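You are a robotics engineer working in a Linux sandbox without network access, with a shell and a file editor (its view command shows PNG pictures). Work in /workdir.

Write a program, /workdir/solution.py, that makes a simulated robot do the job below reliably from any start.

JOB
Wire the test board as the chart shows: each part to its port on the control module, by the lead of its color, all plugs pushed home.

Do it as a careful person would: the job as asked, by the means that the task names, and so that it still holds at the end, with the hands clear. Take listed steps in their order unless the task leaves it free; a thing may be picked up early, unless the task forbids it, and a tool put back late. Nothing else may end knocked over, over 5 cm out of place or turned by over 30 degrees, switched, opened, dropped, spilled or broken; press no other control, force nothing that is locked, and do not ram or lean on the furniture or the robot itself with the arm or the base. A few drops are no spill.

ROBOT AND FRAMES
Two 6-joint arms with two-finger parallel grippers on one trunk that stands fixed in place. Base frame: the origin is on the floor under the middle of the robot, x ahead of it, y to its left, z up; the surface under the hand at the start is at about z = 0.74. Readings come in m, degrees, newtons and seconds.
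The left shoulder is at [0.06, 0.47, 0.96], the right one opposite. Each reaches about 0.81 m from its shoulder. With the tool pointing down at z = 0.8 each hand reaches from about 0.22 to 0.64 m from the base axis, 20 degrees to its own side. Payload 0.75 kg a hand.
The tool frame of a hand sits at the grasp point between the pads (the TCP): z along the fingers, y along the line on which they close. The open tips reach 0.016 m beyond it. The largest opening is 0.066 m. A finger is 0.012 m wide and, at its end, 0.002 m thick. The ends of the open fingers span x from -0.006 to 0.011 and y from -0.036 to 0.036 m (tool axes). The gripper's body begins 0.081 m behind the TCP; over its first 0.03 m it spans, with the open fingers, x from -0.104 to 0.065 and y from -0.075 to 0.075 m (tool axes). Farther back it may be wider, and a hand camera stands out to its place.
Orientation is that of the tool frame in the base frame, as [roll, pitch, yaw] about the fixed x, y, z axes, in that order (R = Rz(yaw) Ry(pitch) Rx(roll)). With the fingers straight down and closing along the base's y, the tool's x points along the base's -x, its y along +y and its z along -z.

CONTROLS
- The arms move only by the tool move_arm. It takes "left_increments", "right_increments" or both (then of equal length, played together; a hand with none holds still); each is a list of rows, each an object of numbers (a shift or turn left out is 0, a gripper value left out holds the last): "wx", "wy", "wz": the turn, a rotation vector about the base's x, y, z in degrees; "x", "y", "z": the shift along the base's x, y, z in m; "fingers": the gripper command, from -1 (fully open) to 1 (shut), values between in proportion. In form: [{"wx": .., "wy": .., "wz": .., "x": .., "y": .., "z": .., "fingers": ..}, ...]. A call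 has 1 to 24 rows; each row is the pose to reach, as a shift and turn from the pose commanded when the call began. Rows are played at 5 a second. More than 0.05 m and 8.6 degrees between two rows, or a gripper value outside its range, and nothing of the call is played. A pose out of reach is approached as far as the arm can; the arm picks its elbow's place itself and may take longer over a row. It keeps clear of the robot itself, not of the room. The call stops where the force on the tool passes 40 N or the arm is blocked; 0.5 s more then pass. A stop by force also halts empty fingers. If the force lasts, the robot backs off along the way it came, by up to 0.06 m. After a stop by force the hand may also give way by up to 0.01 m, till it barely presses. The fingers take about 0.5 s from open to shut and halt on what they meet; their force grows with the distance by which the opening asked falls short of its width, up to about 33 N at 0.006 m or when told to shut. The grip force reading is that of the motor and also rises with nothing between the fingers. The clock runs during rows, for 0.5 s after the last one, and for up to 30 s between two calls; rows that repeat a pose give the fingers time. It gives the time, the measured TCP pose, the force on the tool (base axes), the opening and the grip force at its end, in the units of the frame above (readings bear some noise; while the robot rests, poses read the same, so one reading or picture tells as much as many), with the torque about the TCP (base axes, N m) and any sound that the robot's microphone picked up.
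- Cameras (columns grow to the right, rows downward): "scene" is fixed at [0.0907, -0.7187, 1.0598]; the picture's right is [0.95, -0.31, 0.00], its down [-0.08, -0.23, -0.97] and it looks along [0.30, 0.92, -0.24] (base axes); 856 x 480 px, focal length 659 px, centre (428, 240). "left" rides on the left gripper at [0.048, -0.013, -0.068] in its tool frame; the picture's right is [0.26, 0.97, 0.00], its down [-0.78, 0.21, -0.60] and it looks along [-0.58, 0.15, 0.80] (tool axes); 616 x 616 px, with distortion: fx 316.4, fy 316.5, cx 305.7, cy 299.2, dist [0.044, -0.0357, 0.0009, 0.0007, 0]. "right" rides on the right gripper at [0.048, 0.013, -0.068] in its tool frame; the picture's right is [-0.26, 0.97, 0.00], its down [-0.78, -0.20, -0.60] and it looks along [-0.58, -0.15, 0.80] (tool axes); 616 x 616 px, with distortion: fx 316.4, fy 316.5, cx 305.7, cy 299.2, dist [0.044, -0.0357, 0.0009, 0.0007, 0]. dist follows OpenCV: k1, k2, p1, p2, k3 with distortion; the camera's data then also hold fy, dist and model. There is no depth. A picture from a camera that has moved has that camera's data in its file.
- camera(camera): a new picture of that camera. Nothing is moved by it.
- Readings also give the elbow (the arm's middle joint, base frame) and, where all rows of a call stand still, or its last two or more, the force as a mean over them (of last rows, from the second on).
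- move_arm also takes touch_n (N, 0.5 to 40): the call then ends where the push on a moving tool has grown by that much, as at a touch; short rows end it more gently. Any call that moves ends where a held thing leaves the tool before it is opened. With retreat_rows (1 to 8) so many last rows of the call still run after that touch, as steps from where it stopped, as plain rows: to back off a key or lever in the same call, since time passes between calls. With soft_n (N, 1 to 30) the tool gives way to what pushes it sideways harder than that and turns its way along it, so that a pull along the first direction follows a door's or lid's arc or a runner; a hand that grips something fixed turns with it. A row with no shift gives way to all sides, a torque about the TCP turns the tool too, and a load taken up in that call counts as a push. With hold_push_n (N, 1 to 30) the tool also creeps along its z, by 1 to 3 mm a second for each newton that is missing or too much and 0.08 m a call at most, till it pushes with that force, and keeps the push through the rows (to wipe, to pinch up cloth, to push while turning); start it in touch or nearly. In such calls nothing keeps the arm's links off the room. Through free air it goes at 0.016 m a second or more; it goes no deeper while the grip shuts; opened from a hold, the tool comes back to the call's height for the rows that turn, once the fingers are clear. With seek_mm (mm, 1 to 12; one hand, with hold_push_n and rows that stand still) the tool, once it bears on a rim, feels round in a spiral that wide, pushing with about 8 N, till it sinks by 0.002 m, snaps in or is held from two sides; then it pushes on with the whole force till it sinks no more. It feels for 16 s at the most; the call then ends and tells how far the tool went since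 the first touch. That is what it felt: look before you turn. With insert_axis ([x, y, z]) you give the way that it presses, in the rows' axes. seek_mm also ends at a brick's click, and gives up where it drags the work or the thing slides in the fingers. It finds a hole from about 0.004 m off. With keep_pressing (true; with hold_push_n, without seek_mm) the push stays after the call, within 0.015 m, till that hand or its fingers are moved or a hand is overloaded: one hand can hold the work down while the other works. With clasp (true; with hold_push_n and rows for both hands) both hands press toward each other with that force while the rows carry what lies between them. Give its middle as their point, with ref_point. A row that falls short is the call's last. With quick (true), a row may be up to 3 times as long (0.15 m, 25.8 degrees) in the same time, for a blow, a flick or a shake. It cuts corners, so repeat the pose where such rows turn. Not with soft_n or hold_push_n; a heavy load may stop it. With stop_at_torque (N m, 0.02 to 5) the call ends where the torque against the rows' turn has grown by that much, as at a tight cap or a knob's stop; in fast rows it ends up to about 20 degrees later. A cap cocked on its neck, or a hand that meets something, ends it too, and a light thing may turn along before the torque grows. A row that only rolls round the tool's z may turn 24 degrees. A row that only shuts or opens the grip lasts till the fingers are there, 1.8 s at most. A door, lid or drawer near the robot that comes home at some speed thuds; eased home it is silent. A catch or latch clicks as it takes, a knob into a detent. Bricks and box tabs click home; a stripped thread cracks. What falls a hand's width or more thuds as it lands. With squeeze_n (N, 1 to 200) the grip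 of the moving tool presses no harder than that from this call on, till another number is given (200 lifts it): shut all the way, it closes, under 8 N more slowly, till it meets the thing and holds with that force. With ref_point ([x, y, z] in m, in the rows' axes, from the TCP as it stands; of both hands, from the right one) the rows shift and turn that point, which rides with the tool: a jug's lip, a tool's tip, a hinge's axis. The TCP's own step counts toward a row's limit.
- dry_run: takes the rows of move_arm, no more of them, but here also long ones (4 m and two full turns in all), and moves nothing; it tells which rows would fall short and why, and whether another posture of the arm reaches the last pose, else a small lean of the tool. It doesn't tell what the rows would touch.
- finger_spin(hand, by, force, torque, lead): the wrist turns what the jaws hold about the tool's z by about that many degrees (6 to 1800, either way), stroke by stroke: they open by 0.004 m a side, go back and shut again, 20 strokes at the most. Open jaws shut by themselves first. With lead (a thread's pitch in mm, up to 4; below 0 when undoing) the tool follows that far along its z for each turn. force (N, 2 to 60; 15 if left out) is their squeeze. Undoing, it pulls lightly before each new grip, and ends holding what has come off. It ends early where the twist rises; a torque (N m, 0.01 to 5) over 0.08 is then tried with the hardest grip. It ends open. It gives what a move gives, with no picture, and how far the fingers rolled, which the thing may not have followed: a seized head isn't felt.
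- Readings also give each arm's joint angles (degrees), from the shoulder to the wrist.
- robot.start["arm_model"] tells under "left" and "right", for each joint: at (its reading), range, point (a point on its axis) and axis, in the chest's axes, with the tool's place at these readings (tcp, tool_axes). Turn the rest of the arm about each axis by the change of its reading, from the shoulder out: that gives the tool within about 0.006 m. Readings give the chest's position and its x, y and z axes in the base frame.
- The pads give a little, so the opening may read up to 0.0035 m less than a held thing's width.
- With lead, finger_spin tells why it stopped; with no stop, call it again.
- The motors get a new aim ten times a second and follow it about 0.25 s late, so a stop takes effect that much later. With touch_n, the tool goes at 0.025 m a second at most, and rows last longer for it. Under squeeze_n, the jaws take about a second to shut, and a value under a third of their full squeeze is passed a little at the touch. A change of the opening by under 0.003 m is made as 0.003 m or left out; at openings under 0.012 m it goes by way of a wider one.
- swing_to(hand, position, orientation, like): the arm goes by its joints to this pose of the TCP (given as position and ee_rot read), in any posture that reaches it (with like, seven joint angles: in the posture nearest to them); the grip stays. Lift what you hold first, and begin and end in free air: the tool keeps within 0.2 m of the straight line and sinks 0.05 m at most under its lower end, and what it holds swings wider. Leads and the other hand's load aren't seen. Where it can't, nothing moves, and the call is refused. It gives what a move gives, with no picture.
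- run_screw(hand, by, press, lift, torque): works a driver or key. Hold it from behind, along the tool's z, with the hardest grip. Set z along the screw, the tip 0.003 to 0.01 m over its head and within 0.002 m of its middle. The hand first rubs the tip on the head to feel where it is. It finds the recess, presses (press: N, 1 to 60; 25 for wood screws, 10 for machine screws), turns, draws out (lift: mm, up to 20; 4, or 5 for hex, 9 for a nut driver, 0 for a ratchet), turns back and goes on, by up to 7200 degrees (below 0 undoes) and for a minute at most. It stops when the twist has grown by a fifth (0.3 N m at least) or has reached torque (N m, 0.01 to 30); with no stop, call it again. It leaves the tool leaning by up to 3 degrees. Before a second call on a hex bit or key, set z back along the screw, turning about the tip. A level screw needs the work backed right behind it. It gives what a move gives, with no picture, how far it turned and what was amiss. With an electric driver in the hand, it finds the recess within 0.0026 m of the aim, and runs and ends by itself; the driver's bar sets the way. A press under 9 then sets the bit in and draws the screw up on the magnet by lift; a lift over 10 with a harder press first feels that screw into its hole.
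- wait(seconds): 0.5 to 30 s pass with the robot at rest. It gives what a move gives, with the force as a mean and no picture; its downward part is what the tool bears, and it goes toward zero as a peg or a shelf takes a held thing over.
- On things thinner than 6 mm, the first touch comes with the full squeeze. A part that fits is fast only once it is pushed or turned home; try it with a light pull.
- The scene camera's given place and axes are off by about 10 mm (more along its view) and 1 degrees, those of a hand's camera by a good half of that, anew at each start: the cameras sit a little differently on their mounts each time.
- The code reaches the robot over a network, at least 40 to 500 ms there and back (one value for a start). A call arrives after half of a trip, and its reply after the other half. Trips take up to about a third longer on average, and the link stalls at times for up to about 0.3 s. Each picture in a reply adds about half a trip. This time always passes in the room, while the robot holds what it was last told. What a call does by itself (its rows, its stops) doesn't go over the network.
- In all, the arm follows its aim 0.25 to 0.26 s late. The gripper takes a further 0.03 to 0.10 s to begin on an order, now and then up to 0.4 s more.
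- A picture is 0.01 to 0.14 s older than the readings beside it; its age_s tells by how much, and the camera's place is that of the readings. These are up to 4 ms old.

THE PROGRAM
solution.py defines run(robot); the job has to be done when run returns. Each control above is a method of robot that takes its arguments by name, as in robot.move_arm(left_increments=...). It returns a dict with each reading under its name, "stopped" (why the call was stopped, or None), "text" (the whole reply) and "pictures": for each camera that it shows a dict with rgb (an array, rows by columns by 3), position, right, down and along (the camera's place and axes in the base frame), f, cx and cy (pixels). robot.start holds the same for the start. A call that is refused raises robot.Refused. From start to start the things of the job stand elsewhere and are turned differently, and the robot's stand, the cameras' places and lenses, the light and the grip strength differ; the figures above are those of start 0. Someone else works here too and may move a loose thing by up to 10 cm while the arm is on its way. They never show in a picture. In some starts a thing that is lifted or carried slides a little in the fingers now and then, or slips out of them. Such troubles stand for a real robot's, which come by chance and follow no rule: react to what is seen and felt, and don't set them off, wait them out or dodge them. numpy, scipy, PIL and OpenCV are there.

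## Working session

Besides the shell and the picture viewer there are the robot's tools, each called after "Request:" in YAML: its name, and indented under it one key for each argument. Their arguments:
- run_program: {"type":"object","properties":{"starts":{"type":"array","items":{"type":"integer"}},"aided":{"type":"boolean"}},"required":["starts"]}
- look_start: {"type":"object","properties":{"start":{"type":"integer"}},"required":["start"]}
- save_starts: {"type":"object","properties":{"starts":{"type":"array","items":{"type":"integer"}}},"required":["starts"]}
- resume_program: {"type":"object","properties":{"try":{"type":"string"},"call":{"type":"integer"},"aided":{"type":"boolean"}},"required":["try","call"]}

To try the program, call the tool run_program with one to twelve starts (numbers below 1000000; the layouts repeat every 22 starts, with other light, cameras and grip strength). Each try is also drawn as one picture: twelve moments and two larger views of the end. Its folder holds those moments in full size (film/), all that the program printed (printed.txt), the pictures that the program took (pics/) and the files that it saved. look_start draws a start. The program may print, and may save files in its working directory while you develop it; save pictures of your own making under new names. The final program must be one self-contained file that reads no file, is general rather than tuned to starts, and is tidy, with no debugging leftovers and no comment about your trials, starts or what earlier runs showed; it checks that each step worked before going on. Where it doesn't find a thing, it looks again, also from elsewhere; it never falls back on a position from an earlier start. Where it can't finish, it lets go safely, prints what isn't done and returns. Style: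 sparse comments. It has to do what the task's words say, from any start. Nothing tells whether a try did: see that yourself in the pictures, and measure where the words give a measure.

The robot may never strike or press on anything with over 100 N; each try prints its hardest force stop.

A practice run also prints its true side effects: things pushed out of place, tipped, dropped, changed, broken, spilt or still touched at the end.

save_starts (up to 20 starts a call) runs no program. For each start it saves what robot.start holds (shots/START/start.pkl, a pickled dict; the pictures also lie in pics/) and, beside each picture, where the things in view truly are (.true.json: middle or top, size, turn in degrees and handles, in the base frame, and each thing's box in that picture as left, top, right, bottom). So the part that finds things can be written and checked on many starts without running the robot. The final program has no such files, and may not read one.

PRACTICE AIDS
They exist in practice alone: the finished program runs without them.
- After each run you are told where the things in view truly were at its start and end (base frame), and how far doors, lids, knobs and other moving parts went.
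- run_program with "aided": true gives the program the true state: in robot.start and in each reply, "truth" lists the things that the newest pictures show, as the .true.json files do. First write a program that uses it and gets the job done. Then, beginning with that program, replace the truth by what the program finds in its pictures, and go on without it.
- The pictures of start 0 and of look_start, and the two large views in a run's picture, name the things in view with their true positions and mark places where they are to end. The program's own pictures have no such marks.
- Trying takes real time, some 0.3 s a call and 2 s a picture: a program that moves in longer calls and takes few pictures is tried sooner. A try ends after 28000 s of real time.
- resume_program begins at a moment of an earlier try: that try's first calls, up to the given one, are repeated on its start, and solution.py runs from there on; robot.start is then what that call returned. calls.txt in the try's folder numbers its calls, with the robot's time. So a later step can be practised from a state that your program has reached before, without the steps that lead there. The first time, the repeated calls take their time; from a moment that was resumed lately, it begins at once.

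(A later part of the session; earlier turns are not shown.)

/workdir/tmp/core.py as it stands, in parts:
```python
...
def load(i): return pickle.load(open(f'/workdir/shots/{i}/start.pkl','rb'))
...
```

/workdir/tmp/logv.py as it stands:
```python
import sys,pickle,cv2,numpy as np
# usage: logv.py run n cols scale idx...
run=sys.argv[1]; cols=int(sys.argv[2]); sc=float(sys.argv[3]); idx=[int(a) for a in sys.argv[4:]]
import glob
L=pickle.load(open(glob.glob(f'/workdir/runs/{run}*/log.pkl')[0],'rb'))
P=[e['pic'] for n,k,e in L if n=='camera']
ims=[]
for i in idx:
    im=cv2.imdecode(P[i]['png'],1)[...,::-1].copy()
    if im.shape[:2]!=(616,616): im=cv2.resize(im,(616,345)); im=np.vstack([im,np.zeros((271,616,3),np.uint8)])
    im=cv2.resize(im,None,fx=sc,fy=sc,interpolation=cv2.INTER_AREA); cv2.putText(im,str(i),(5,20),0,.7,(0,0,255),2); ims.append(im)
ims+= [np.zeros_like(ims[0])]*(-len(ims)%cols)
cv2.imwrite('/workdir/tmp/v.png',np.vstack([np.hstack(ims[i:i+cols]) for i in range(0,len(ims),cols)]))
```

View /workdir/runs/010_start8/film.png

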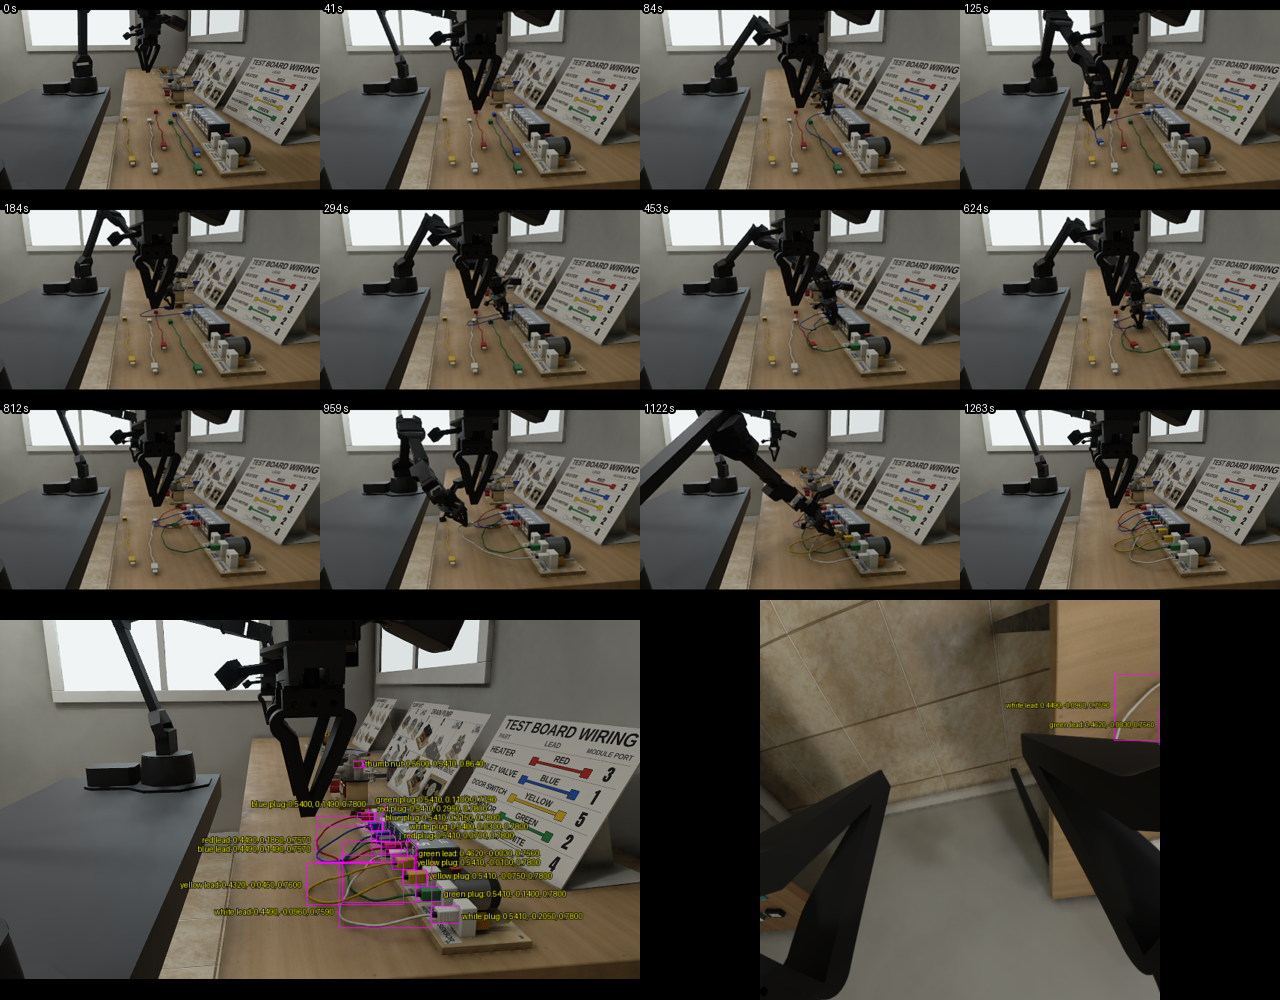

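```bash
cd /workdir; ls -l --time-style=full-iso runs/010_start0/*.* runs/010_start8/*.* solution.py | cut -c24-; cat > tmp/tr.py <<'E'
import sys,re,glob
# usage: tr.py run from_call to_call
f=glob.glob(f'/workdir/runs/{sys.argv[1]}/trace.txt')[0]; a,b=int(sys.argv[2]),int(sys.argv[3]); n=0; pic=''
for l in open(f):
    l=l.rstrip(); m=re.match(r'\s+\[call (\d+)( pic (\d+) (\w))?',l)
    if m: n=int(m[1])
    if m and m[2]: pic=f'{n}/p{m[3]}{m[4]}'; continue
    if a<=n<=b:
        l=re.sub(r'array\(|\)\)$|\s+(?=[,\]])','',l); l=re.sub(r'\s+',' ',l); l=l.replace('the force on the tool passed its limit','LIMIT').replace(' tool went since the first touch',' went').replace('; the commanded pose','|')
        l=re.sub(r'\(the readings.*','',l); l=re.sub(r'\|[^|]*(measured|lies|is now).*','',l) if 'call' in l else l
        if l.endswith('[]'): continue
        print(pic,l[:170]); pic=''
E
python3 tmp/tr.py 010_start0 285 600 | head -120
```

```text
t    12103 1970-01-01 00:00:00.000000000 +0000 runs/010_start0/calls.txt
t  1363071 1970-01-01 00:00:00.000000000 +0000 runs/010_start0/film.png
t 30299625 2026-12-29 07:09:26.970079661 +0000 runs/010_start0/log.pkl
t      651 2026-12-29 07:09:26.978967054 +0000 runs/010_start0/printed.txt
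t    64402 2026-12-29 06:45:52.347845223 +0000 runs/010_start0/solution.py
t    47704 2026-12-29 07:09:26.978967054 +0000 runs/010_start0/trace.txt
t    15430 1970-01-01 00:00:00.000000000 +0000 runs/010_start8/calls.txt
t  1272145 1970-01-01 00:00:00.000000000 +0000 runs/010_start8/film.png
t 39985846 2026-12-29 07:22:12.606045277 +0000 runs/010_start8/log.pkl
t      625 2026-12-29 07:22:12.621746110 +0000 runs/010_start8/printed.txt
t    64402 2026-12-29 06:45:53.163424750 +0000 runs/010_start8/solution.py
t    44235 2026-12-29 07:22:12.621746110 +0000 runs/010_start8/trace.txt
t    64402 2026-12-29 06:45:12.228412936 +0000 solution.py
286/p95l  in hand None
  board (128, 0.83, (14, 22)) plug [ 0.3 0.8 0.3 -37.1 1.4 1.8]
  suits [-15.5 0. 0.5] 8.0
288/p96l  in hand None
  board (147, 0.83, (20, 30)) plug [ -0.2 0.2 -0.1 -26.2 -0.9 0.6]
290/p97l  in hand (0.72, [(54, 80), (18, 21), (9, 11)], [ 0.1, 1.5, -1., -4.2, -0.1, -2.9]
  board (142, 0.78, (15, 25)) plug [ 0.2 1.2 -1.4 -22.7 0.5 -2.6]
  miss [ 0.6 -0.2 -0.8] q2 42.6
  [call 292] the left went: [0.0106, 0.0008, 0.0009] | heard: snap | stopped in row 3 (left hand): it sank and bears again, or is held from two sides
295/p98l  check port 1 True (0.89, 91, [ 0.3, 0.5, 0.1, 0.2, 0.1, -0.3]
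 SEATED blue port 1 592 524
297/p99l  ('left', 0.36, 0.44) red ['(322 390 743 | r3 p0 h87)']
  take red (322 390 743 | r3 p0 h87) left 20 True
299/p100l  refit 0.92 True (324 392 745 | r-0 p-1 h88) [1.8 2.1 2.2]
301/p101l  refit 0.89 True (324 393 744 | r-0 p-0 h88) [-0.2 0.5 -0.3]
  miss [ 0.1 2.5 -0.2]
  grip 0.0167
305/p102l  in hand (0.71, [(55, 79), (14, 21), (10, 11)], [ 0., 1., 0.3, -2.2, 0., 1.3]
  suits [-13.3 0. -1.] 6.9
307/p103l  in hand (0.75, [(63, 80), (21, 21), (0, 11)], [ 0., -1.9, 0.2, 0.5, 0.3, -0.2]
  board (72, 0.79, (13, 25)) plug [ -0.4 -2.1 0.1 -36.7 0.8 -2.4]
  suits [-13.8 -0.2 -0.4] 8.0
309/p104l  in hand (0.77, [(56, 80), (21, 21), (9, 11)], [-0., 0.8, 0.2, -0., 0., -0.2]
  board (85, 0.85, (13, 23)) plug [ 0.1 0.8 0.1 -23.3 0.7 0.6]
311/p105l  in hand (0.8, [(61, 80), (19, 21), (10, 11)], [-0., 0.1, 0., -0., 0., 0.]
  board (81, 0.92, (13, 14)) plug [ -0.1 -0.3 0.2 -18.1 -0.1 1.4]
  miss [-0.9 -0.5 -0.1] q2 33.4
  [call 313] the left went: [0.0123, 0.0017, 0.0027] | heard: snap | stopped in row 3 (left hand): it sank and bears again, or is held from two sides
316/p106l  check heater True (0.92, 94, [ 0.2, -0.2, 0., 0.6, 0.1, -0.3]
 SEATED red heater 638 524
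319/p107r  ('right', 0.34, -0.02) red ['(301 42 743 | r-3 p0 h-91)']
  take red (301 42 743 | r-3 p0 h-91) left 20 True
322/p108l  refit 0.94 True (302 42 741 | r-0 p0 h-91) [ 1.6 -0.1 -2.1]
324/p109l  refit 0.92 True (302 42 741 | r-1 p1 h-92) [0. 0.1 0.2]
  miss [-3.5 3.8 -3.6]
  miss [ 3.8 -5.5 3.8]
 FAILED red port 3 the fingers did not get down to the plug
331/p110r  ('right', 0.34, -0.02) red ['(303 42 743 | r-3 p0 h-90)']
  take red (303 42 743 | r-3 p0 h-90) left 20 True
334/p111l  refit 0.97 True (304 42 741 | r-0 p1 h-91) [ 1.6 0.5 -1.9]
336/p112l  refit 0.9 True (305 42 741 | r-1 p1 h-91) [ 0.1 -0.4 0.1]
  miss [ 0.2 -1.5 1.]
  grip 0.0169
340/p113l  in hand (0.74, [(59, 80), (14, 21), (10, 11)], [-0.2, 1.8, 0.2, -1.9, -0., -4.]
  suits [-13.7 0.1 4.1] 8.0
342/p114l  in hand (0.74, [(58, 80), (14, 21), (11, 11)], [-0.1, 0.1, 0., -0.2, 0.1, 0.2]
  board (122, 0.82, (13, 20)) plug [ -0.6 0.7 0.1 -38.1 2.8 -2.5]
  suits [-13.4 -0.1 3.8] 8.0
344/p115l  in hand (0.76, [(60, 80), (14, 21), (11, 11)], [-0.1, 0.1, 0.1, 0.1, 0.1, -0.1]
  board (120, 0.85, (20, 20)) plug [ -0. -0.4 -0.3 -25. -1.9 1.6]
346/p116l  in hand (0.76, [(57, 80), (17, 21), (11, 11)], [-0.1, -0.5, -0.1, 0.1, 0., -0.]
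  board (109, 0.73, (15, 15)) plug [ -0.2 -0.6 0.1 -19.8 -0.3 0.5]
  miss [ 0.7 -0. -0.7] q2 50.3
  [call 348] the left went: [0.002, 0.0, -0.0004]
  [call 349] stopped in row 1 (left hand): the force on the tool changed by as much as was asked
350/p117l  in hand (0.73, [(58, 80), (21, 21), (4, 13)], [-0.1, -3.9, -0.1, 0., 0., 0.9]
  board (74, 0.71, (0, 0)) plug [ 4.3 -1.2 -0.2 -7.5 0. -0.3]
  [call 352] heard: snap | stopped in row 7 (left hand): LIMIT at 40 N 
355/p118l  check port 3 True (0.9, 93, [ 0.1, -0.2, 0., 0.3, 0., -0.3]
 SEATED red port 3 731 678
358/p119r  ('right', 0.23, -0.2) yellow ['(212 -168 743 | r-1 p1 h-89)']
  take yellow (212 -168 743 | r-1 p1 h-89) right 40 True
  [call 359] right hand out of reach, approached as far as the arm can: row 19 (row 19: the arm would meet the robot's body; short by 0.018 m and 0.0 degrees)
360/p120r  refit 0.98 True (215 -168 743 | r-0 p1 h-89) [ 3. -0.4 0.3]
  [call 361] right hand out of reach, approached as far as the arm can: row 3 (row 3: the arm would meet the robot's body; short by 0.008 m and 0.0 degrees)
362/p121r  refit 0.99 True (216 -168 743 | r-1 p1 h-89) [ 0.2 -0.1 0.]
  [call 363] right hand out of reach, approached as far as the arm can: row 1 (row 1: the arm would meet the robot's body; short by 0.007 m and 0.0 degrees)
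  miss [-0.8 -1.3 55.2]
  [call 364] right hand out of reach, approached as far as the arm can: row 1 (row 1: the arm would meet the robot's body; short by 0.008 m and 0.0 degrees)
  miss [-0.8 -1.2 54.9]
 FAILED yellow door switch the fingers did not get down to the plug
368/p122r  ('right', 0.23, -0.2) yellow ['(213 -167 744 | r-0 p-0 h-89)']
  take yellow (213 -167 744 | r-0 p-0 h-89) right 40 True
  [call 369] right hand out of reach, approached as far as the arm can: row 18 (row 18: the arm would meet the robot's body; short by 0.007 m and 0.0 degrees)
370/p123r  refit 1.0 True (216 -167 743 | r-0 p1 h-89) [ 2.5 0.1 -1.1]
  [call 371] right hand out of reach, approached as far as the arm can: row 6 (row 6: the arm would meet the robot's body; short by 0.007 m and 0.0 degrees)
372/p124r  refit 0.93 True (216 -168 744 | r0 p-0 h-89) [ 0.4 -1.2 0.4]
  [call 373] right hand out of reach, approached as far as the arm can: row 1 (row 1: the arm would meet the robot's body; short by 0.011 m and 1.0 degrees)
  miss [ 2.1 3.3 28.4]
  [call 374] right hand out of reach, approached as far as the arm can: row 1 (row 1: the arm would meet the robot's body; short by 0.007 m and 0.0 degrees)
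  miss [ 2.3 3.6 28.4]
 FAILED yellow door switch the fingers did not get down to the plug
378/p125r  ('right', 0.23, -0.2) yellow ['(213 -167 744 | r-0 p0 h-89)']
  take yellow (213 -167 744 | r-0 p0 h-89) right 35 True
  [call 379] right hand out of reach, approached as far as the arm can: row 18 (row 18: the arm would meet the robot's body; short by 0.005 m and 0.0 degrees)
380/p126r  refit 1.0 True (215 -167 743 | r-1 p0 h-89) [ 2.6 -0.3 -0.6]
  [call 381] right hand out of reach, approached as far as the arm can: row 4 (row 4: the arm would meet the robot's body; short by 0.011 m and 0.0 degrees)
382/p127r  refit 0.97 True (216 -167 744 | r1 p1 h-89) [ 0.5 -0.6 0.3]
  [call 383] right hand out of reach, approached as far as the arm can: row 1 (row 1: the arm would meet the robot's body; short by 0.01 m and 1.0 degrees)
  miss [-1.5 -1.2 50.5]
  [call 384] right hand out of reach, approached as far as the arm can: row 1 (row 1: the arm would meet the robot's body; short by 0.011 m and 1.0 degrees)
  miss [-1.5 -1.3 50.4]
 FAILED yellow door switch the fingers did not get down to the plug
388/p128r  ('right', 0.23, -0.2) yellow ['(213 -166 744 | r-0 p-0 h-89)']
  take yellow (213 -166 744 | r-0 p-0 h-89) right 35 True
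  [call 389] right hand out of reach, approached as far as the arm can: row 18 (row 18: the arm would meet the robot's body; short by 0.005 m and 0.0 degrees)
390/p129r  refit 1.0 True (216 -167 743 | r-0 p1 h-89) [ 2.3 -0.3 -0.7]
392/p130r  refit 0.9 True (216 -168 744 | r-0 p0 h-89) [ 0.4 -1.1 0.5]
  [call 393] right hand out of reach, approached as far as the arm can: row 1 (row 1: the arm would meet the robot's body; short by 0.012 m and 1.0 degrees)
  miss [ 1.3 2.2 22.7]
  [call 394] right hand out of reach, approached as far as the arm can: row 1 (row 1: the arm would meet the robot's body; short by 0.007 m and 0.0 degrees)
  miss [ 1.4 2.4 22.6]
 FAILED yellow door switch the fingers did not get down to the plug
398/p131r  ('right', 0.23, -0.2) yellow ['(213 -166 744 | r-0 p-0 h-89)']
  take yellow (213 -166 744 | r-0 p-0 h-89) right 15 False
  [call 399] right hand out of reach, approached as far as the arm can: row 17 (row 17: the arm would meet the robot's body; short by 0.005 m and 0.0 degrees)
400/p132r  refit 0.96 True (215 -167 743 | r-0 p-1 h-89) [ 2.3 -0.8 -0.8]
  [call 401] right hand out of reach, approached as far as the arm can: row 5 (row 5: the arm would meet the robot's body; short by 0.01 m and 0.0 degrees)
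402/p133r  refit 0.98 True (216 -167 744 | r-1 p-0 h-89) [ 0.3 -0.7 0.6]
  [call 403] right hand out of reach, approached as far as the arm can: row 1 (row 1: the arm would meet the robot's body; short by 0.008 m and 0.0 degrees)
  miss [-1.4 0.8 38.2]
  [call 404] right hand out of reach, approached as far as the arm can: row 1 (row 1: the arm would meet the robot's body; short by 0.006 m and 0.0 degrees)
  miss [-1.4 0.6 38.]
 FAILED yellow door switch the fingers did not get down to the plug
408/p134r  ('right', 0.23, -0.2) yellow ['(213 -166 744 | r0 p-0 h-89)']
  take yellow (213 -166 744 | r0 p-0 h-89) right 15 False
  [call 409] right hand out of reach, approached as far as the arm can: row 18 (row 18: the arm would meet the robot's body; short by 0.018 m and 0.0 degrees)
410/p135r  refit 1.0 True (216 -167 744 | r-1 p-0 h-89) [ 2.4 -0.4 -0.3]
  [call 411] right hand out of reach, approached as far as the arm can: row 4 (row 4: the arm would meet the robot's body; short by 0.006 m and 0.0 degrees)
412/p136r  refit 0.94 True (216 -167 744 | r-1 p-0 h-89) [ 0.2 -0.7 0.3]Traceback (most recent call last):
  File "/workdir/tmp/tr.py", line 12, in <module>
    print(pic,l[:170]); pic=''
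    ~~~~~^^^^^^^^^^^^^
BrokenPipeError: [Errno 32] Broken pipe
```

```bash
cd /workdir; grep -n "pic" runs/010_start0/trace.txt | awk '{print $3,$5}' | awk '$1>60 && $1<72 || $1>188 && $1<215' | tr '\n' ';'; python3 - <<'E'
import pickle
L=pickle.load(open('/workdir/runs/010_start0/log.pkl','rb'))
for i in (66,68,69,70): 
    n,k,e=L[i-1]; 
    if n!='camera': print(i,e['left_position'],e['left_ee_rot'],e['left_ft_force'],e['left_ft_torque'],e['left_joint angles'])
E
```

```text
61 22;64 23;66 24;68 25;191 66;193 67;195 68;197 69;202 70;205 71;207 72;209 73;213 74;69 [0.3991, 0.2421, 0.7718] [-178.2, 18.7, -97.9] [-14.2, 9.0, 26.4] [0.22, -0.04, 0.12] [41.9, 35.1, 0.0, 99.4, -19.9, 56.4, 136.3]
70 [0.3997, 0.2408, 0.7722] [-177.9, 18.4, -97.7] [-1.9, 1.7, 6.7] [-0.11, -0.16, 0.01] [41.9, 35.0, 0.0, 99.4, -19.8, 56.0, 136.4]
```

```bash
cd /workdir; python3 tmp/tr.py 010_start8 0 800 | grep -v "suits\|in hand\|  board\|refit\|('left\|('right" | cut -c1-130 | head -190
```

```text
 mount left 0.98 [-0.2 0.2 0.4 -8. 0.3 10.3]
7/p2l mount right 1.0 [ 0.3 -0.1 -0.4 0.2 -2.9 3.1]
14/p5r board [543.3 60.7 771.8 -1.] [-0.7 0.1 0.3 -2.3 -2.2 -3.4 -0.1 -0.3 0.9 0.5 1.1 -5.4]
  take blue (493 292 741 | r-0 p1 h88) left 20 True
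  miss [ 0.4 0.6 -0.1]
  grip 0.0168
  miss [-0.6 -1.8 0.1] q2 52.0
  miss [ 0.6 1.6 -0.4] q2 51.8
  miss [ 0.8 0.4 -0.1] q2 51.9
  [call 43] the left went: [0.0112, 0.0006, 0.0001] | heard: snap | stopped in row 3 (left hand): LIMIT at 40 N 
46/p16l  check inlet valve True None
 SEATED blue inlet valve 87 53
  take blue (488 -104 743 | r0 p-1 h-79) right -10 False
  miss [1.7 0.3 1.7]
  grip 0.0168
  spot (317 -0 742 | r0 p0 h-98) 0
  miss [2.8 0.2 0.]
  take blue (317 -5 742 | r-0 p-0 h-75) left 20 True
  miss [-0.9 2.1 -2.]
  miss [ 1.1 -0.9 2.]
  grip 0.0168
  miss [0.9 0.1 1.9] q2 55.3
  miss [0.6 0.5 0.2] q2 55.6
  [call 82] the left went: [0.0171, -0.0002, 0.0143] | stopped in row 3 (left hand): LIMIT at 40 N 
  miss [1.4 0.6 0.1] q2 55.8
  [call 92] the left went: [0.0006, -0.0049, -0.0019] | stopped in row 3 (left hand): LIMIT at 40 N 
  spot (486 267 742 | r0 p0 h-1) 0
  miss [ 3.9 -1.3 9.]
  miss [ 6. -1.1 7.5]
100/p33l  miss [ 0.2 -0.7 0.3]
  grip 0.0162
  miss [ 0.3 -0.3 0.2] q2 55.9
  [call 112] the left went: [-0.0008, 0.0006, 0.0024]
  [call 113] stopped in row 1 (left hand): the force on the tool changed by as much as was asked
  miss [1.4 0.4 0.1] q2 56.0
  [call 123] the left went: [-0.0006, -0.0016, 0.0015] | stopped in row 3 (left hand): LIMIT at 40 N 
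  spot (486 267 742 | r0 p0 h-1) 0
  miss [1. 0.3 0.7]
 FAILED blue port 1 the plug did not go in
  take blue (462 262 741 | r0 p1 h17) left 20 True
  miss [-0.2 1.4 -0.8]
  grip 0.0168
  miss [ 1.3 1.3 -0.] q2 55.5
  [call 147] the left went: [0.0063, 0.0004, -0.0013] | stopped in row 3 (left hand): LIMIT at 40 N 
  [call 150] stopped in row 5 (left hand): LIMIT at 40 N 
  spot (471 237 742 | r0 p0 h-1) 0
  miss [ 1.3 -0.2 3.1]
  miss [ 1.6 -0.4 2.7]
158/p52l  miss [ 0.3 -0.7 -1.]
  grip 0.0168
  miss [1.3 0.4 0.7] q2 55.2
  [call 170] the left went: [0.0106, 0.0011, -0.0001] | heard: snap | stopped in row 3 (left hand): LIMIT at 40 N 
173/p57l  check port 1 True (0.82, 84, [ 0.3, 0.7, -0.2, 0.1, -0.1, -0.4]
 SEATED blue port 1 306 121
  take green (461 -210 740 | r1 p0 h-89) right 20 True
  miss [-0.4 -1.4 -1.7]
  grip 0.0168
  miss [ 0.5 -0.4 0.3] q2 55.0
  [call 192] the right went: [0.0069, -0.0004, -0.0027] | stopped in row 3 (right hand): it sank and bears again, or is held from 
  [call 195] stopped in row 5 (right hand): LIMIT at 40 N 
  [call 198] stopped in row 6 (right hand): LIMIT at 53 N 
  [call 201] stopped in row 4 (right hand): LIMIT at 47 N 
  spot (480 -153 742 | r0 p0 h-2) 0
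  miss [2.8 2.3 1.8]
  miss [-0.7 0.3 0.5]
208/p68r  miss [0.7 0.1 0.3]
  grip 0.0168
  miss [ 0.1 -0.6 0.1] q2 56.5
  [call 220] the right went: [0.0249, 0.0041, 0.0084] | stopped in row 3 (right hand): LIMIT at 40 N 
  spot (480 -138 742 | r0 p0 h0) 0
  miss [11.9 2.1 14.6]
  miss [11.8 2. 14.2]
228/p74r  miss [-2.4 1.9 -1.9]
  miss [0.3 0.6 0.1]
  grip 0.0168
  miss [-0.2 0.7 1.] q2 54.5
  [call 241] the right went: [0.0076, -0.0001, -0.0016] | stopped in row 3 (right hand): it sank and bears again, or is held from 
  [call 244] heard: snap | stopped in row 6 (right hand): LIMIT at 40 N 
247/p80r  check wash motor True (0.75, 77, [-0.1, -0.4, 0., 0.6, 0.5, -0.3]
 SEATED green wash motor 310 413
  take green (450 159 740 | r-0 p-0 h58) left 25 True
  miss [ 5.3 -0.9 6.9]
  miss [5. 0.8 3.2]
  grip 0.0172
  miss [ 1.2 -0.4 -0.1] q2 56.9
  [call 269] the left went: [0.0082, 0.0005, -0.0074] | stopped in row 3 (left hand): LIMIT at 40 N 
  [call 272] stopped in row 5 (left hand): LIMIT at 40 N 
  [call 275] stopped in row 5 (left hand): LIMIT at 45 N 
  [call 278] stopped in row 4 (left hand): LIMIT at 44 N 
  spot (469 102 742 | r0 p0 h-3) 0
  miss [ 0.3 -2.2 2.8]
  miss [ 0.3 -2. 2.9]
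285/p92l  miss [ 1.6 1.2 -0.4]
  grip 0.0168
  miss [0.6 0.7 0.1] q2 57.7
  [call 297] the left went: [0.0248, -0.0013, 0.0155] | stopped in row 3 (left hand): LIMIT at 40 N 
  spot (484 102 742 | r0 p0 h-3) 0
  miss [ 5.9 -3.2 13.9]
  miss [ 6.7 -2.7 13.3]
305/p98l  miss [ 0.7 0.8 -2.1]
  grip 0.0168
  spot (484 102 742 | r0 p0 h-1) 0
  miss [ 2.5 -1.4 6.4]
  miss [ 2.9 -1.2 6.6]
317/p101l  miss [ 0.4 0.3 -3.2]
  miss [ 0.4 0.3 -0.3]
  grip 0.0172
  spot (484 102 742 | r0 p0 h-1) 0
  miss [ 2.5 -0.9 2.9]
  miss [-1.2 1. -1.3]
 FAILED green port 2 the plug did not go in
  take green (479 105 745 | r-1 p7 h-3) left 25 True
  miss [1.9 1. 0.7]
  grip 0.0221
 FAILED green port 2 the fingers did not close on the plug alone
  take green (480 110 754 | r-2 p-6 h1) left 30 True
  miss [ 0.5 -0.3 0.9]
  grip 0.0221
 FAILED green port 2 the fingers did not close on the plug alone
  take green (481 108 755 | r-2 p-6 h-0) left 30 True
  miss [ 0.9 0.3 -0.]
  grip 0.0221
 FAILED green port 2 the fingers did not close on the plug alone
  take green (481 108 754 | r-3 p-8 h0) left 35 True
  miss [ 1.6 0.6 -1.]
  grip 0.0221
 FAILED green port 2 the fingers did not close on the plug alone
  take green (481 106 743 | r2 p-0 h-2) left 35 True
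  miss [1.9 0.3 0.4]
  grip 0.0221
 FAILED green port 2 the fingers did not close on the plug alone
  take green (481 107 743 | r2 p0 h-3) left 20 True
  miss [2. 0.5 2.]
  grip 0.0224
 FAILED green port 2 the fingers did not close on the plug alone
  take green (481 108 743 | r2 p0 h-1) left 20 True
  miss [-0.3 -0.1 0.7]
  grip 0.0224
 FAILED green port 2 the fingers did not close on the plug alone
  take green (481 108 743 | r2 p0 h-2) left 40 True
  miss [ 0.1 2.1 -1.]
  grip 0.0224
 FAILED green port 2 the fingers did not close on the plug alone
  take green (481 110 743 | r1 p0 h-1) left 40 True
  miss [ 1.1 -0.7 1.]
  grip 0.0224
 FAILED green port 2 the fingers did not close on the plug alone
  take green (481 110 743 | r2 p0 h-0) left 15 False
  miss [ 1.1 -0. -0.2]
  grip 0.0224
 FAILED green port 2 the fingers did not close on the plug alone
  take red (415 353 741 | r0 p-0 h88) left 20 True
  miss [-0.3 -0. 0.5]
  grip 0.0168
  miss [-0.1 1.5 -0.4] q2 43.6
  miss [ 1.3 1.9 -0.2] q2 43.6
  miss [ 0.9 -1.3 1.1] q2 43.7
  [call 450] the left went: [0.0028, -0.0034, -0.0023]
  [call 451] stopped in row 1 (left hand): the force on the tool changed by as much as was asked
  miss [-0.7 -0.6 0.] q2 50.3
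  [call 461] the left went: [0.0083, -0.0002, -0.0009] | heard: snap | stopped in row 3 (left hand): LIMIT at 40 N 
464/p145l  check heater True (0.98, 101, [ 0.8, -0.3, 0.2, 0.7, -0., -0.4]
 SEATED red heater 752 417
  take red (427 -36 742 | r-0 p-0 h-80) left 40 True
  miss [ 0. -1.1 1.1]
  grip 0.0168
  spot (438 -3 742 | r0 p0 h-80) 0
  miss [ 0.4 -0.2 1.6]
481/p150l  miss [ 0.1 0.9 -0.7]
  grip 0.0168
  miss [ 0.2 -0.9 -0.] q2 61.0
  [call 493] the left went: [0.0064, 0.0004, -0.0011] | stopped in row 3 (left hand): LIMIT at 40 N 
  [call 496] heard: snap | stopped in row 5 (left hand): LIMIT at 40 N 
499/p156l  check port 3 True (0.99, 101, [-0.2, 0.3, 0.8, 0.5, -0.1, -0.2]
 SEATED red port 3 808 761
  take white (347 -187 745 | r-1 p9 h-94) right 20 True
  miss [ 0.1 -0.5 0.1]
  grip 0.0168
  miss [-0.5 -0.6 -0.8] q2 52.0
  [call 518] the right went: [0.0139, -0.0014, 0.0032] | heard: snap | stopped in row 3 (right hand): it sank and bears again, or 
521/p164r  check sensor True (0.63, 65, [ 0., 0.1, -0.1, 0.3, -0.1, -0.1]
 SEATED white sensor 812 867
  take white (365 100 742 | r-0 p-0 h91) left 15 False
  miss [ 1.5 -1.8 0.7]
  grip 0.0168
  spot (349 74 743 | r0 p0 h45) 0
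  miss [ 1.6 -0.1 0.4]
539/p170l  miss [ 1.7 1.5 -1.]
  grip 0.0
 FAILED white port 4 the fingers did not close on the plug alone
```

```bash
cd /workdir; python3 tmp/logv.py 010_start0 4 0.64 24 25 67 68 69 70 73 74 75 76 77 78
```

```text
(no output)
```

View /workdir/tmp/v.png

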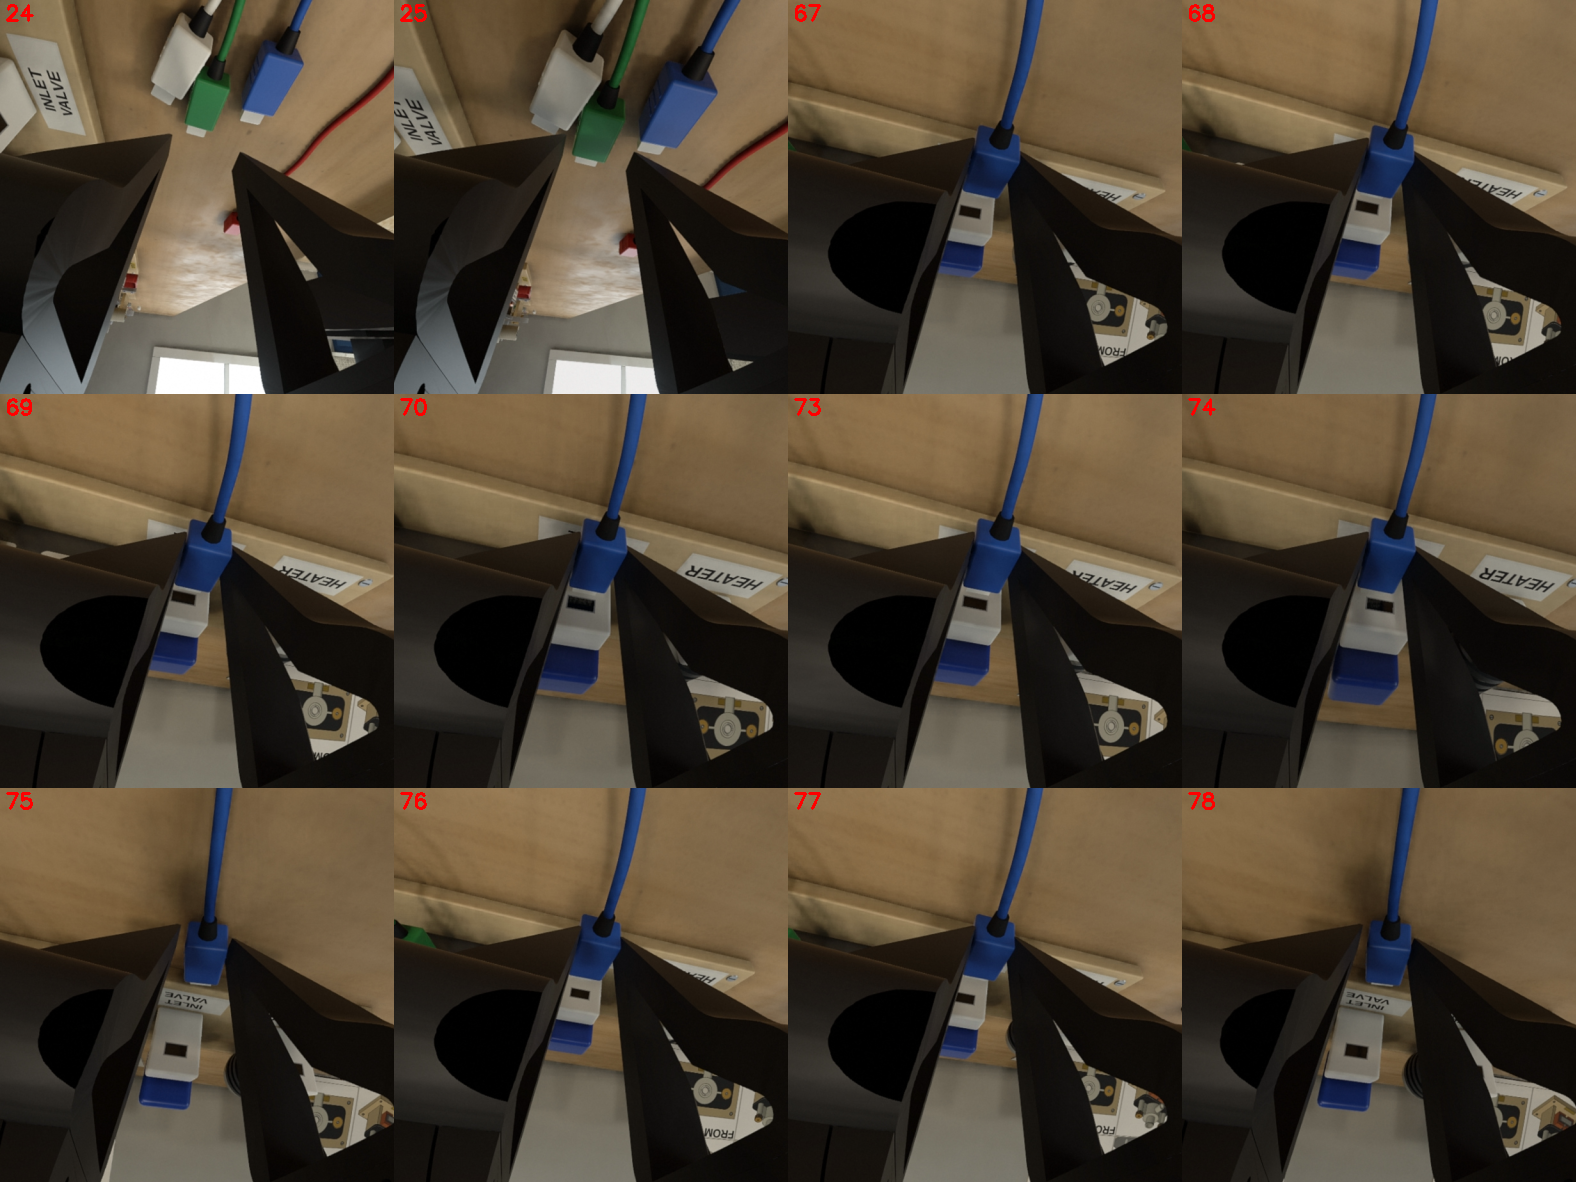

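```bash
cd /workdir; python3 tmp/tr.py 010_start8 68 152 | grep -v "suits\|refit\|('left\|('right" | cut -c1-150; python3 tmp/tr.py 010_start8 184 246 | grep -v "suits\|refit\|('left\|('right" | cut -c1-150
```

```text
  miss [-0.9 2.1 -2.]
  miss [ 1.1 -0.9 2.]
  grip 0.0168
73/p24l  in hand (0.7, [(54, 80), (21, 21), (3, 11)], [ 0.1, -0.5, -0.2, -1.4, -0., -5.2]
75/p25l  in hand (0.77, [(62, 80), (21, 21), (3, 11)], [ 0.1, 0.2, -0.3, -0.6, -0.1, 0.5]
  board (233, 0.75, (13, 20)) plug [ -0.3 0.4 -0.6 -38.4 3.5 0.1]
77/p26l  in hand (0.75, [(52, 80), (21, 21), (11, 11)], [-0.1, 3., 0.4, -0.2, 0.2, -1.4]
  board (264, 0.85, (22, 30)) plug [ -0.2 2.9 -0.3 -27.7 -2.7 -0.6]
79/p27l  in hand (0.84, [(65, 80), (21, 21), (8, 11)], [ 0.1, -2.7, -0.3, 0.2, -0.1, 1.3]
  board (269, 0.9, (13, 13)) plug [ 0.3 -2.3 0.2 -19. 1. -0.8]
  miss [0.9 0.1 1.9] q2 55.3
  miss [0.6 0.5 0.2] q2 55.6
  [call 82] the left went: [0.0171, -0.0002, 0.0143] | stopped in row 3 (left hand): LIMIT at 40 N 
83/p28l  in hand None
  board (232, 0.87, (0, 0)) plug [ 0. 3.9 -1.9 6.9 -5.5 11.]
86/p29l  in hand None
  board (251, 0.79, (20, 30)) plug [ -0.5 0.2 -0. -36.7 -1.5 1.3]
88/p30l  in hand None
  board (256, 0.85, (15, 25)) plug [ -0.2 -0.3 -0.4 -26.5 0.3 0.8]
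90/p31l  in hand None
  board (267, 0.9, (17, 17)) plug [ -0.1 0.2 0.1 -18.9 -0.5 -0.2]
  miss [1.4 0.6 0.1] q2 55.8
  [call 92] the left went: [0.0006, -0.0049, -0.0019] | stopped in row 3 (left hand): LIMIT at 40 N 
93/p32l  in hand None
  board (170, 0.79, (0, 0)) plug [ 1. 2.4 -0.4 6.9 -8.2 -7.1]
  spot (486 267 742 | r0 p0 h-1) 0
  miss [ 3.9 -1.3 9.]
  miss [ 6. -1.1 7.5]
100/p33l  miss [ 0.2 -0.7 0.3]
  grip 0.0162
104/p34l  in hand None
106/p35l  in hand None
  board (211, 0.72, (14, 22)) plug [ 0.4 0.4 -0.2 -36.6 2.2 -0.8]
108/p36l  in hand None
  board (231, 0.8, (20, 30)) plug [ -0. 0.2 -0.3 -26.6 -1.7 -0.1]
110/p37l  in hand None
  board (248, 0.88, (13, 13)) plug [ -0.3 -0.4 -0.1 -19.5 0.2 -0.3]
  miss [ 0.3 -0.3 0.2] q2 55.9
  [call 112] the left went: [-0.0008, 0.0006, 0.0024]
  [call 113] stopped in row 1 (left hand): the force on the tool changed by as much as was asked
114/p38l  in hand None
  board (174, 0.77, (0, 0)) plug [ 1.8 3.1 -0.8 8.2 -4.6 -1.6]
117/p39l  in hand None
  board (224, 0.75, (15, 25)) plug [ -0.2 0.1 0. -37.2 -0.4 1.9]
119/p40l  in hand None
  board (231, 0.8, (20, 30)) plug [ -0.1 0.2 -0.3 -25.4 -0.6 -0.6]
121/p41l  in hand None
  board (252, 0.88, (13, 13)) plug [ -0.2 -0.2 0.1 -19.9 0.3 -0.]
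  miss [1.4 0.4 0.1] q2 56.0
  [call 123] the left went: [-0.0006, -0.0016, 0.0015] | stopped in row 3 (left hand): LIMIT at 40 N 
124/p42l  in hand None
  board (175, 0.78, (0, 0)) plug [ 1.6 3.2 -0.1 8.5 -4.5 -2.2]
  spot (486 267 742 | r0 p0 h-1) 0
  miss [1. 0.3 0.7]
 FAILED blue port 1 the plug did not go in
  take blue (462 262 741 | r0 p1 h17) left 20 True
  miss [-0.2 1.4 -0.8]
  grip 0.0168
139/p46l  in hand (0.63, [(47, 80), (21, 21), (3, 11)], [ 0.2, -3.2, -0.2, 2.4, -0.1, -0.4]
141/p47l  in hand (0.73, [(59, 80), (21, 21), (2, 11)], [-0., 2.5, 0.4, -0.2, 0.2, -1.]
  board (206, 0.7, (15, 24)) plug [ 0.5 2.6 0.4 -37.3 1.9 -0.9]
143/p48l  in hand (0.8, [(59, 80), (21, 21), (10, 11)], [ 0.1, -0.5, -0., 0.1, 0., 0.2]
  board (250, 0.88, (16, 16)) plug [ -0.6 -1.1 -0. -22.8 -1.3 1.6]
145/p49l  in hand (0.72, [(58, 80), (21, 21), (2, 11)], [ 0., 0.7, 0.1, -0.1, 0.1, -0.3]
  board (246, 0.87, (20, 20)) plug [ 0.2 0.9 0.2 -20.4 0.1 -1.3]
  miss [ 1.3 1.3 -0.] q2 55.5
  [call 147] the left went: [0.0063, 0.0004, -0.0013] | stopped in row 3 (left hand): LIMIT at 40 N 
148/p50l  in hand (0.73, [(61, 80), (21, 21), (1, 13)], [-0.2, -6., 0.2, -0.9, 0.1, 2.1]
  board (221, 0.87, (0, 0)) plug [ 0.9 -3.3 -0. -3.3 -0.3 -0.2]
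  [call 150] stopped in row 5 (left hand): LIMIT at 40 N 
151/p51l  in hand (0.52, [(32, 80), (21, 21), (8, 16)], [ 0.1, -11.1, -0.3, -3.9, -0.2, 7.]
  board (186, 0.85, (0, 0)) plug [ 1.3 -8.9 -0. -3.6 -0.5 2.8]
  spot (471 237 742 | r0 p0 h-1) 0
  miss [ 1.3 -0.2 3.1]
  miss [ 1.6 -0.4 2.7]
184/p61r  in hand (0.73, [(59, 80), (14, 21), (9, 11)], [ 0.1, 1.3, -0.1, -1.6, -0., 0.9]
186/p62r  in hand (0.79, [(60, 80), (21, 21), (8, 11)], [-0., -1.4, 0., 0.3, -0.1, -0.3]
  board (127, 0.84, (15, 25)) plug [ 0.7 -0.8 0.6 -35.4 2.8 2.2]
188/p63r  in hand (0.8, [(61, 80), (21, 21), (8, 11)], [ 0., 0.2, -0.1, -0.1, -0., 0.]
  board (132, 0.81, (13, 20)) plug [ 0.4 0.5 -0.5 -25.3 -0.3 -0.8]
190/p64r  in hand (0.75, [(55, 80), (21, 21), (8, 11)], [ 0., -0.5, 0.1, 0.3, -0., -0.2]
  board (161, 0.84, (12, 12)) plug [ -0.7 -0.5 0.1 -18.8 0.1 0.6]
  miss [ 0.5 -0.4 0.3] q2 55.0
  [call 192] the right went: [0.0069, -0.0004, -0.0027] | stopped in row 3 (right hand): it sank and bears again, or is held from two sides
193/p65r  in hand (0.58, [(47, 80), (19, 21), (0, 13)], [ 0.1, -5.7, -0.3, -1., -0.2, 1.7]
  board (160, 0.72, (0, 0)) plug [-0.9 -2.6 -0.2 -1.6 0.9 -1.2]
  [call 195] stopped in row 5 (right hand): LIMIT at 40 N 
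196/p66r  in hand (0.64, [(53, 81), (21, 21), (1, 16)], [ 0.2, -7.3, -0.3, -5., -0., 4.6]
  board (152, 0.67, (0, 0)) plug [-1.1 -5. -0.5 -1.7 1.2 -0.7]
  [call 198] stopped in row 6 (right hand): LIMIT at 53 N 
199/p67r  in hand (0.59, [(50, 81), (21, 21), (0, 18)], [ 0., -6.1, 0.1, -1.3, -0.1, 1.7]
  board (147, 0.66, (0, 0)) plug [-1.4 -3.2 -0.5 -1.7 1.6 -0.]
  [call 201] stopped in row 4 (right hand): LIMIT at 47 N 
  spot (480 -153 742 | r0 p0 h-2) 0
  miss [2.8 2.3 1.8]
  miss [-0.7 0.3 0.5]
208/p68r  miss [0.7 0.1 0.3]
  grip 0.0168
212/p69r  in hand (0.68, [(49, 80), (18, 21), (9, 11)], [-0.1, 1.1, 0.6, 6.2, 0., -3.8]
214/p70r  in hand (0.77, [(57, 80), (21, 21), (8, 11)], [-0.2, -0.5, 0.3, 0.5, -0.1, -0.3]
  board (109, 0.83, (11, 17)) plug [ 0.3 0. 0.7 -34.9 -0.4 1.1]
216/p71r  in hand (0.48, [(26, 81), (21, 21), (8, 13)], [-0.1, -5.9, 0.1, 0.1, -0.1, 3.]
  board (130, 0.92, (11, 11)) plug [ -0.1 -5.8 0. -25.9 1.4 2.8]
218/p72r  in hand (0.47, [(25, 81), (21, 21), (8, 13)], [ 0., -1.6, -0., 0., 0., 0.8]
  board (132, 0.89, (11, 11)) plug [ 0.4 -1.8 0.2 -19. 0.1 0.5]
  miss [ 0.1 -0.6 0.1] q2 56.5
  [call 220] the right went: [0.0249, 0.0041, 0.0084] | stopped in row 3 (right hand): LIMIT at 40 N 
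221/p73r  in hand None
  board (173, 0.67, (0, 0)) plug [-1.4 6.5 1.3 15.7 8.5 3.2]
  spot (480 -138 742 | r0 p0 h0) 0
  miss [11.9 2.1 14.6]
  miss [11.8 2. 14.2]
228/p74r  miss [-2.4 1.9 -1.9]
  miss [0.3 0.6 0.1]
  grip 0.0168
233/p75r  in hand (0.7, [(57, 80), (21, 21), (0, 10)], [ 0.1, 4.6, 0.1, 0.7, -0., -1.6]
235/p76r  in hand (0.71, [(57, 80), (21, 21), (0, 9)], [ 0.2, -0.1, -0.2, -0.3, -0.1, 0.3]
  board (118, 0.85, (11, 16)) plug [ 0.2 0.3 0.2 -38. -1.7 0.7]
237/p77r  in hand (0.68, [(47, 80), (21, 21), (8, 10)], [-0., -2.8, 0.4, 0.4, 0.2, 1.1]
  board (145, 0.86, (12, 12)) plug [ 0.3 -2.6 0.2 -24.4 1.9 1.6]
239/p78r  in hand (0.71, [(50, 80), (21, 21), (8, 10)], [-0., 0.3, 0.2, 0.3, 0., -0.5]
  board (151, 0.83, (12, 12)) plug [ -0.1 0.4 0.2 -18.3 -0.4 -0.8]
  miss [-0.2 0.7 1.] q2 54.5
  [call 241] the right went: [0.0076, -0.0001, -0.0016] | stopped in row 3 (right hand): it sank and bears again, or is held from two sides
242/p79r  in hand (0.62, [(49, 80), (21, 21), (0, 11)], [ 0.1, -4.3, -0.3, -0.8, -0.2, 1.]
  board (178, 0.8, (0, 0)) plug [-1.4 -1.3 -0. 0.1 0.8 -0.4]
  [call 244] heard: snap | stopped in row 6 (right hand): LIMIT at 40 N 
```

```bash
cd /workdir; python3 tmp/logv.py 010_start8 4 0.64 26 27 28 29 31 32 37 38 41 42 48 49
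```

```text
(no output)
```

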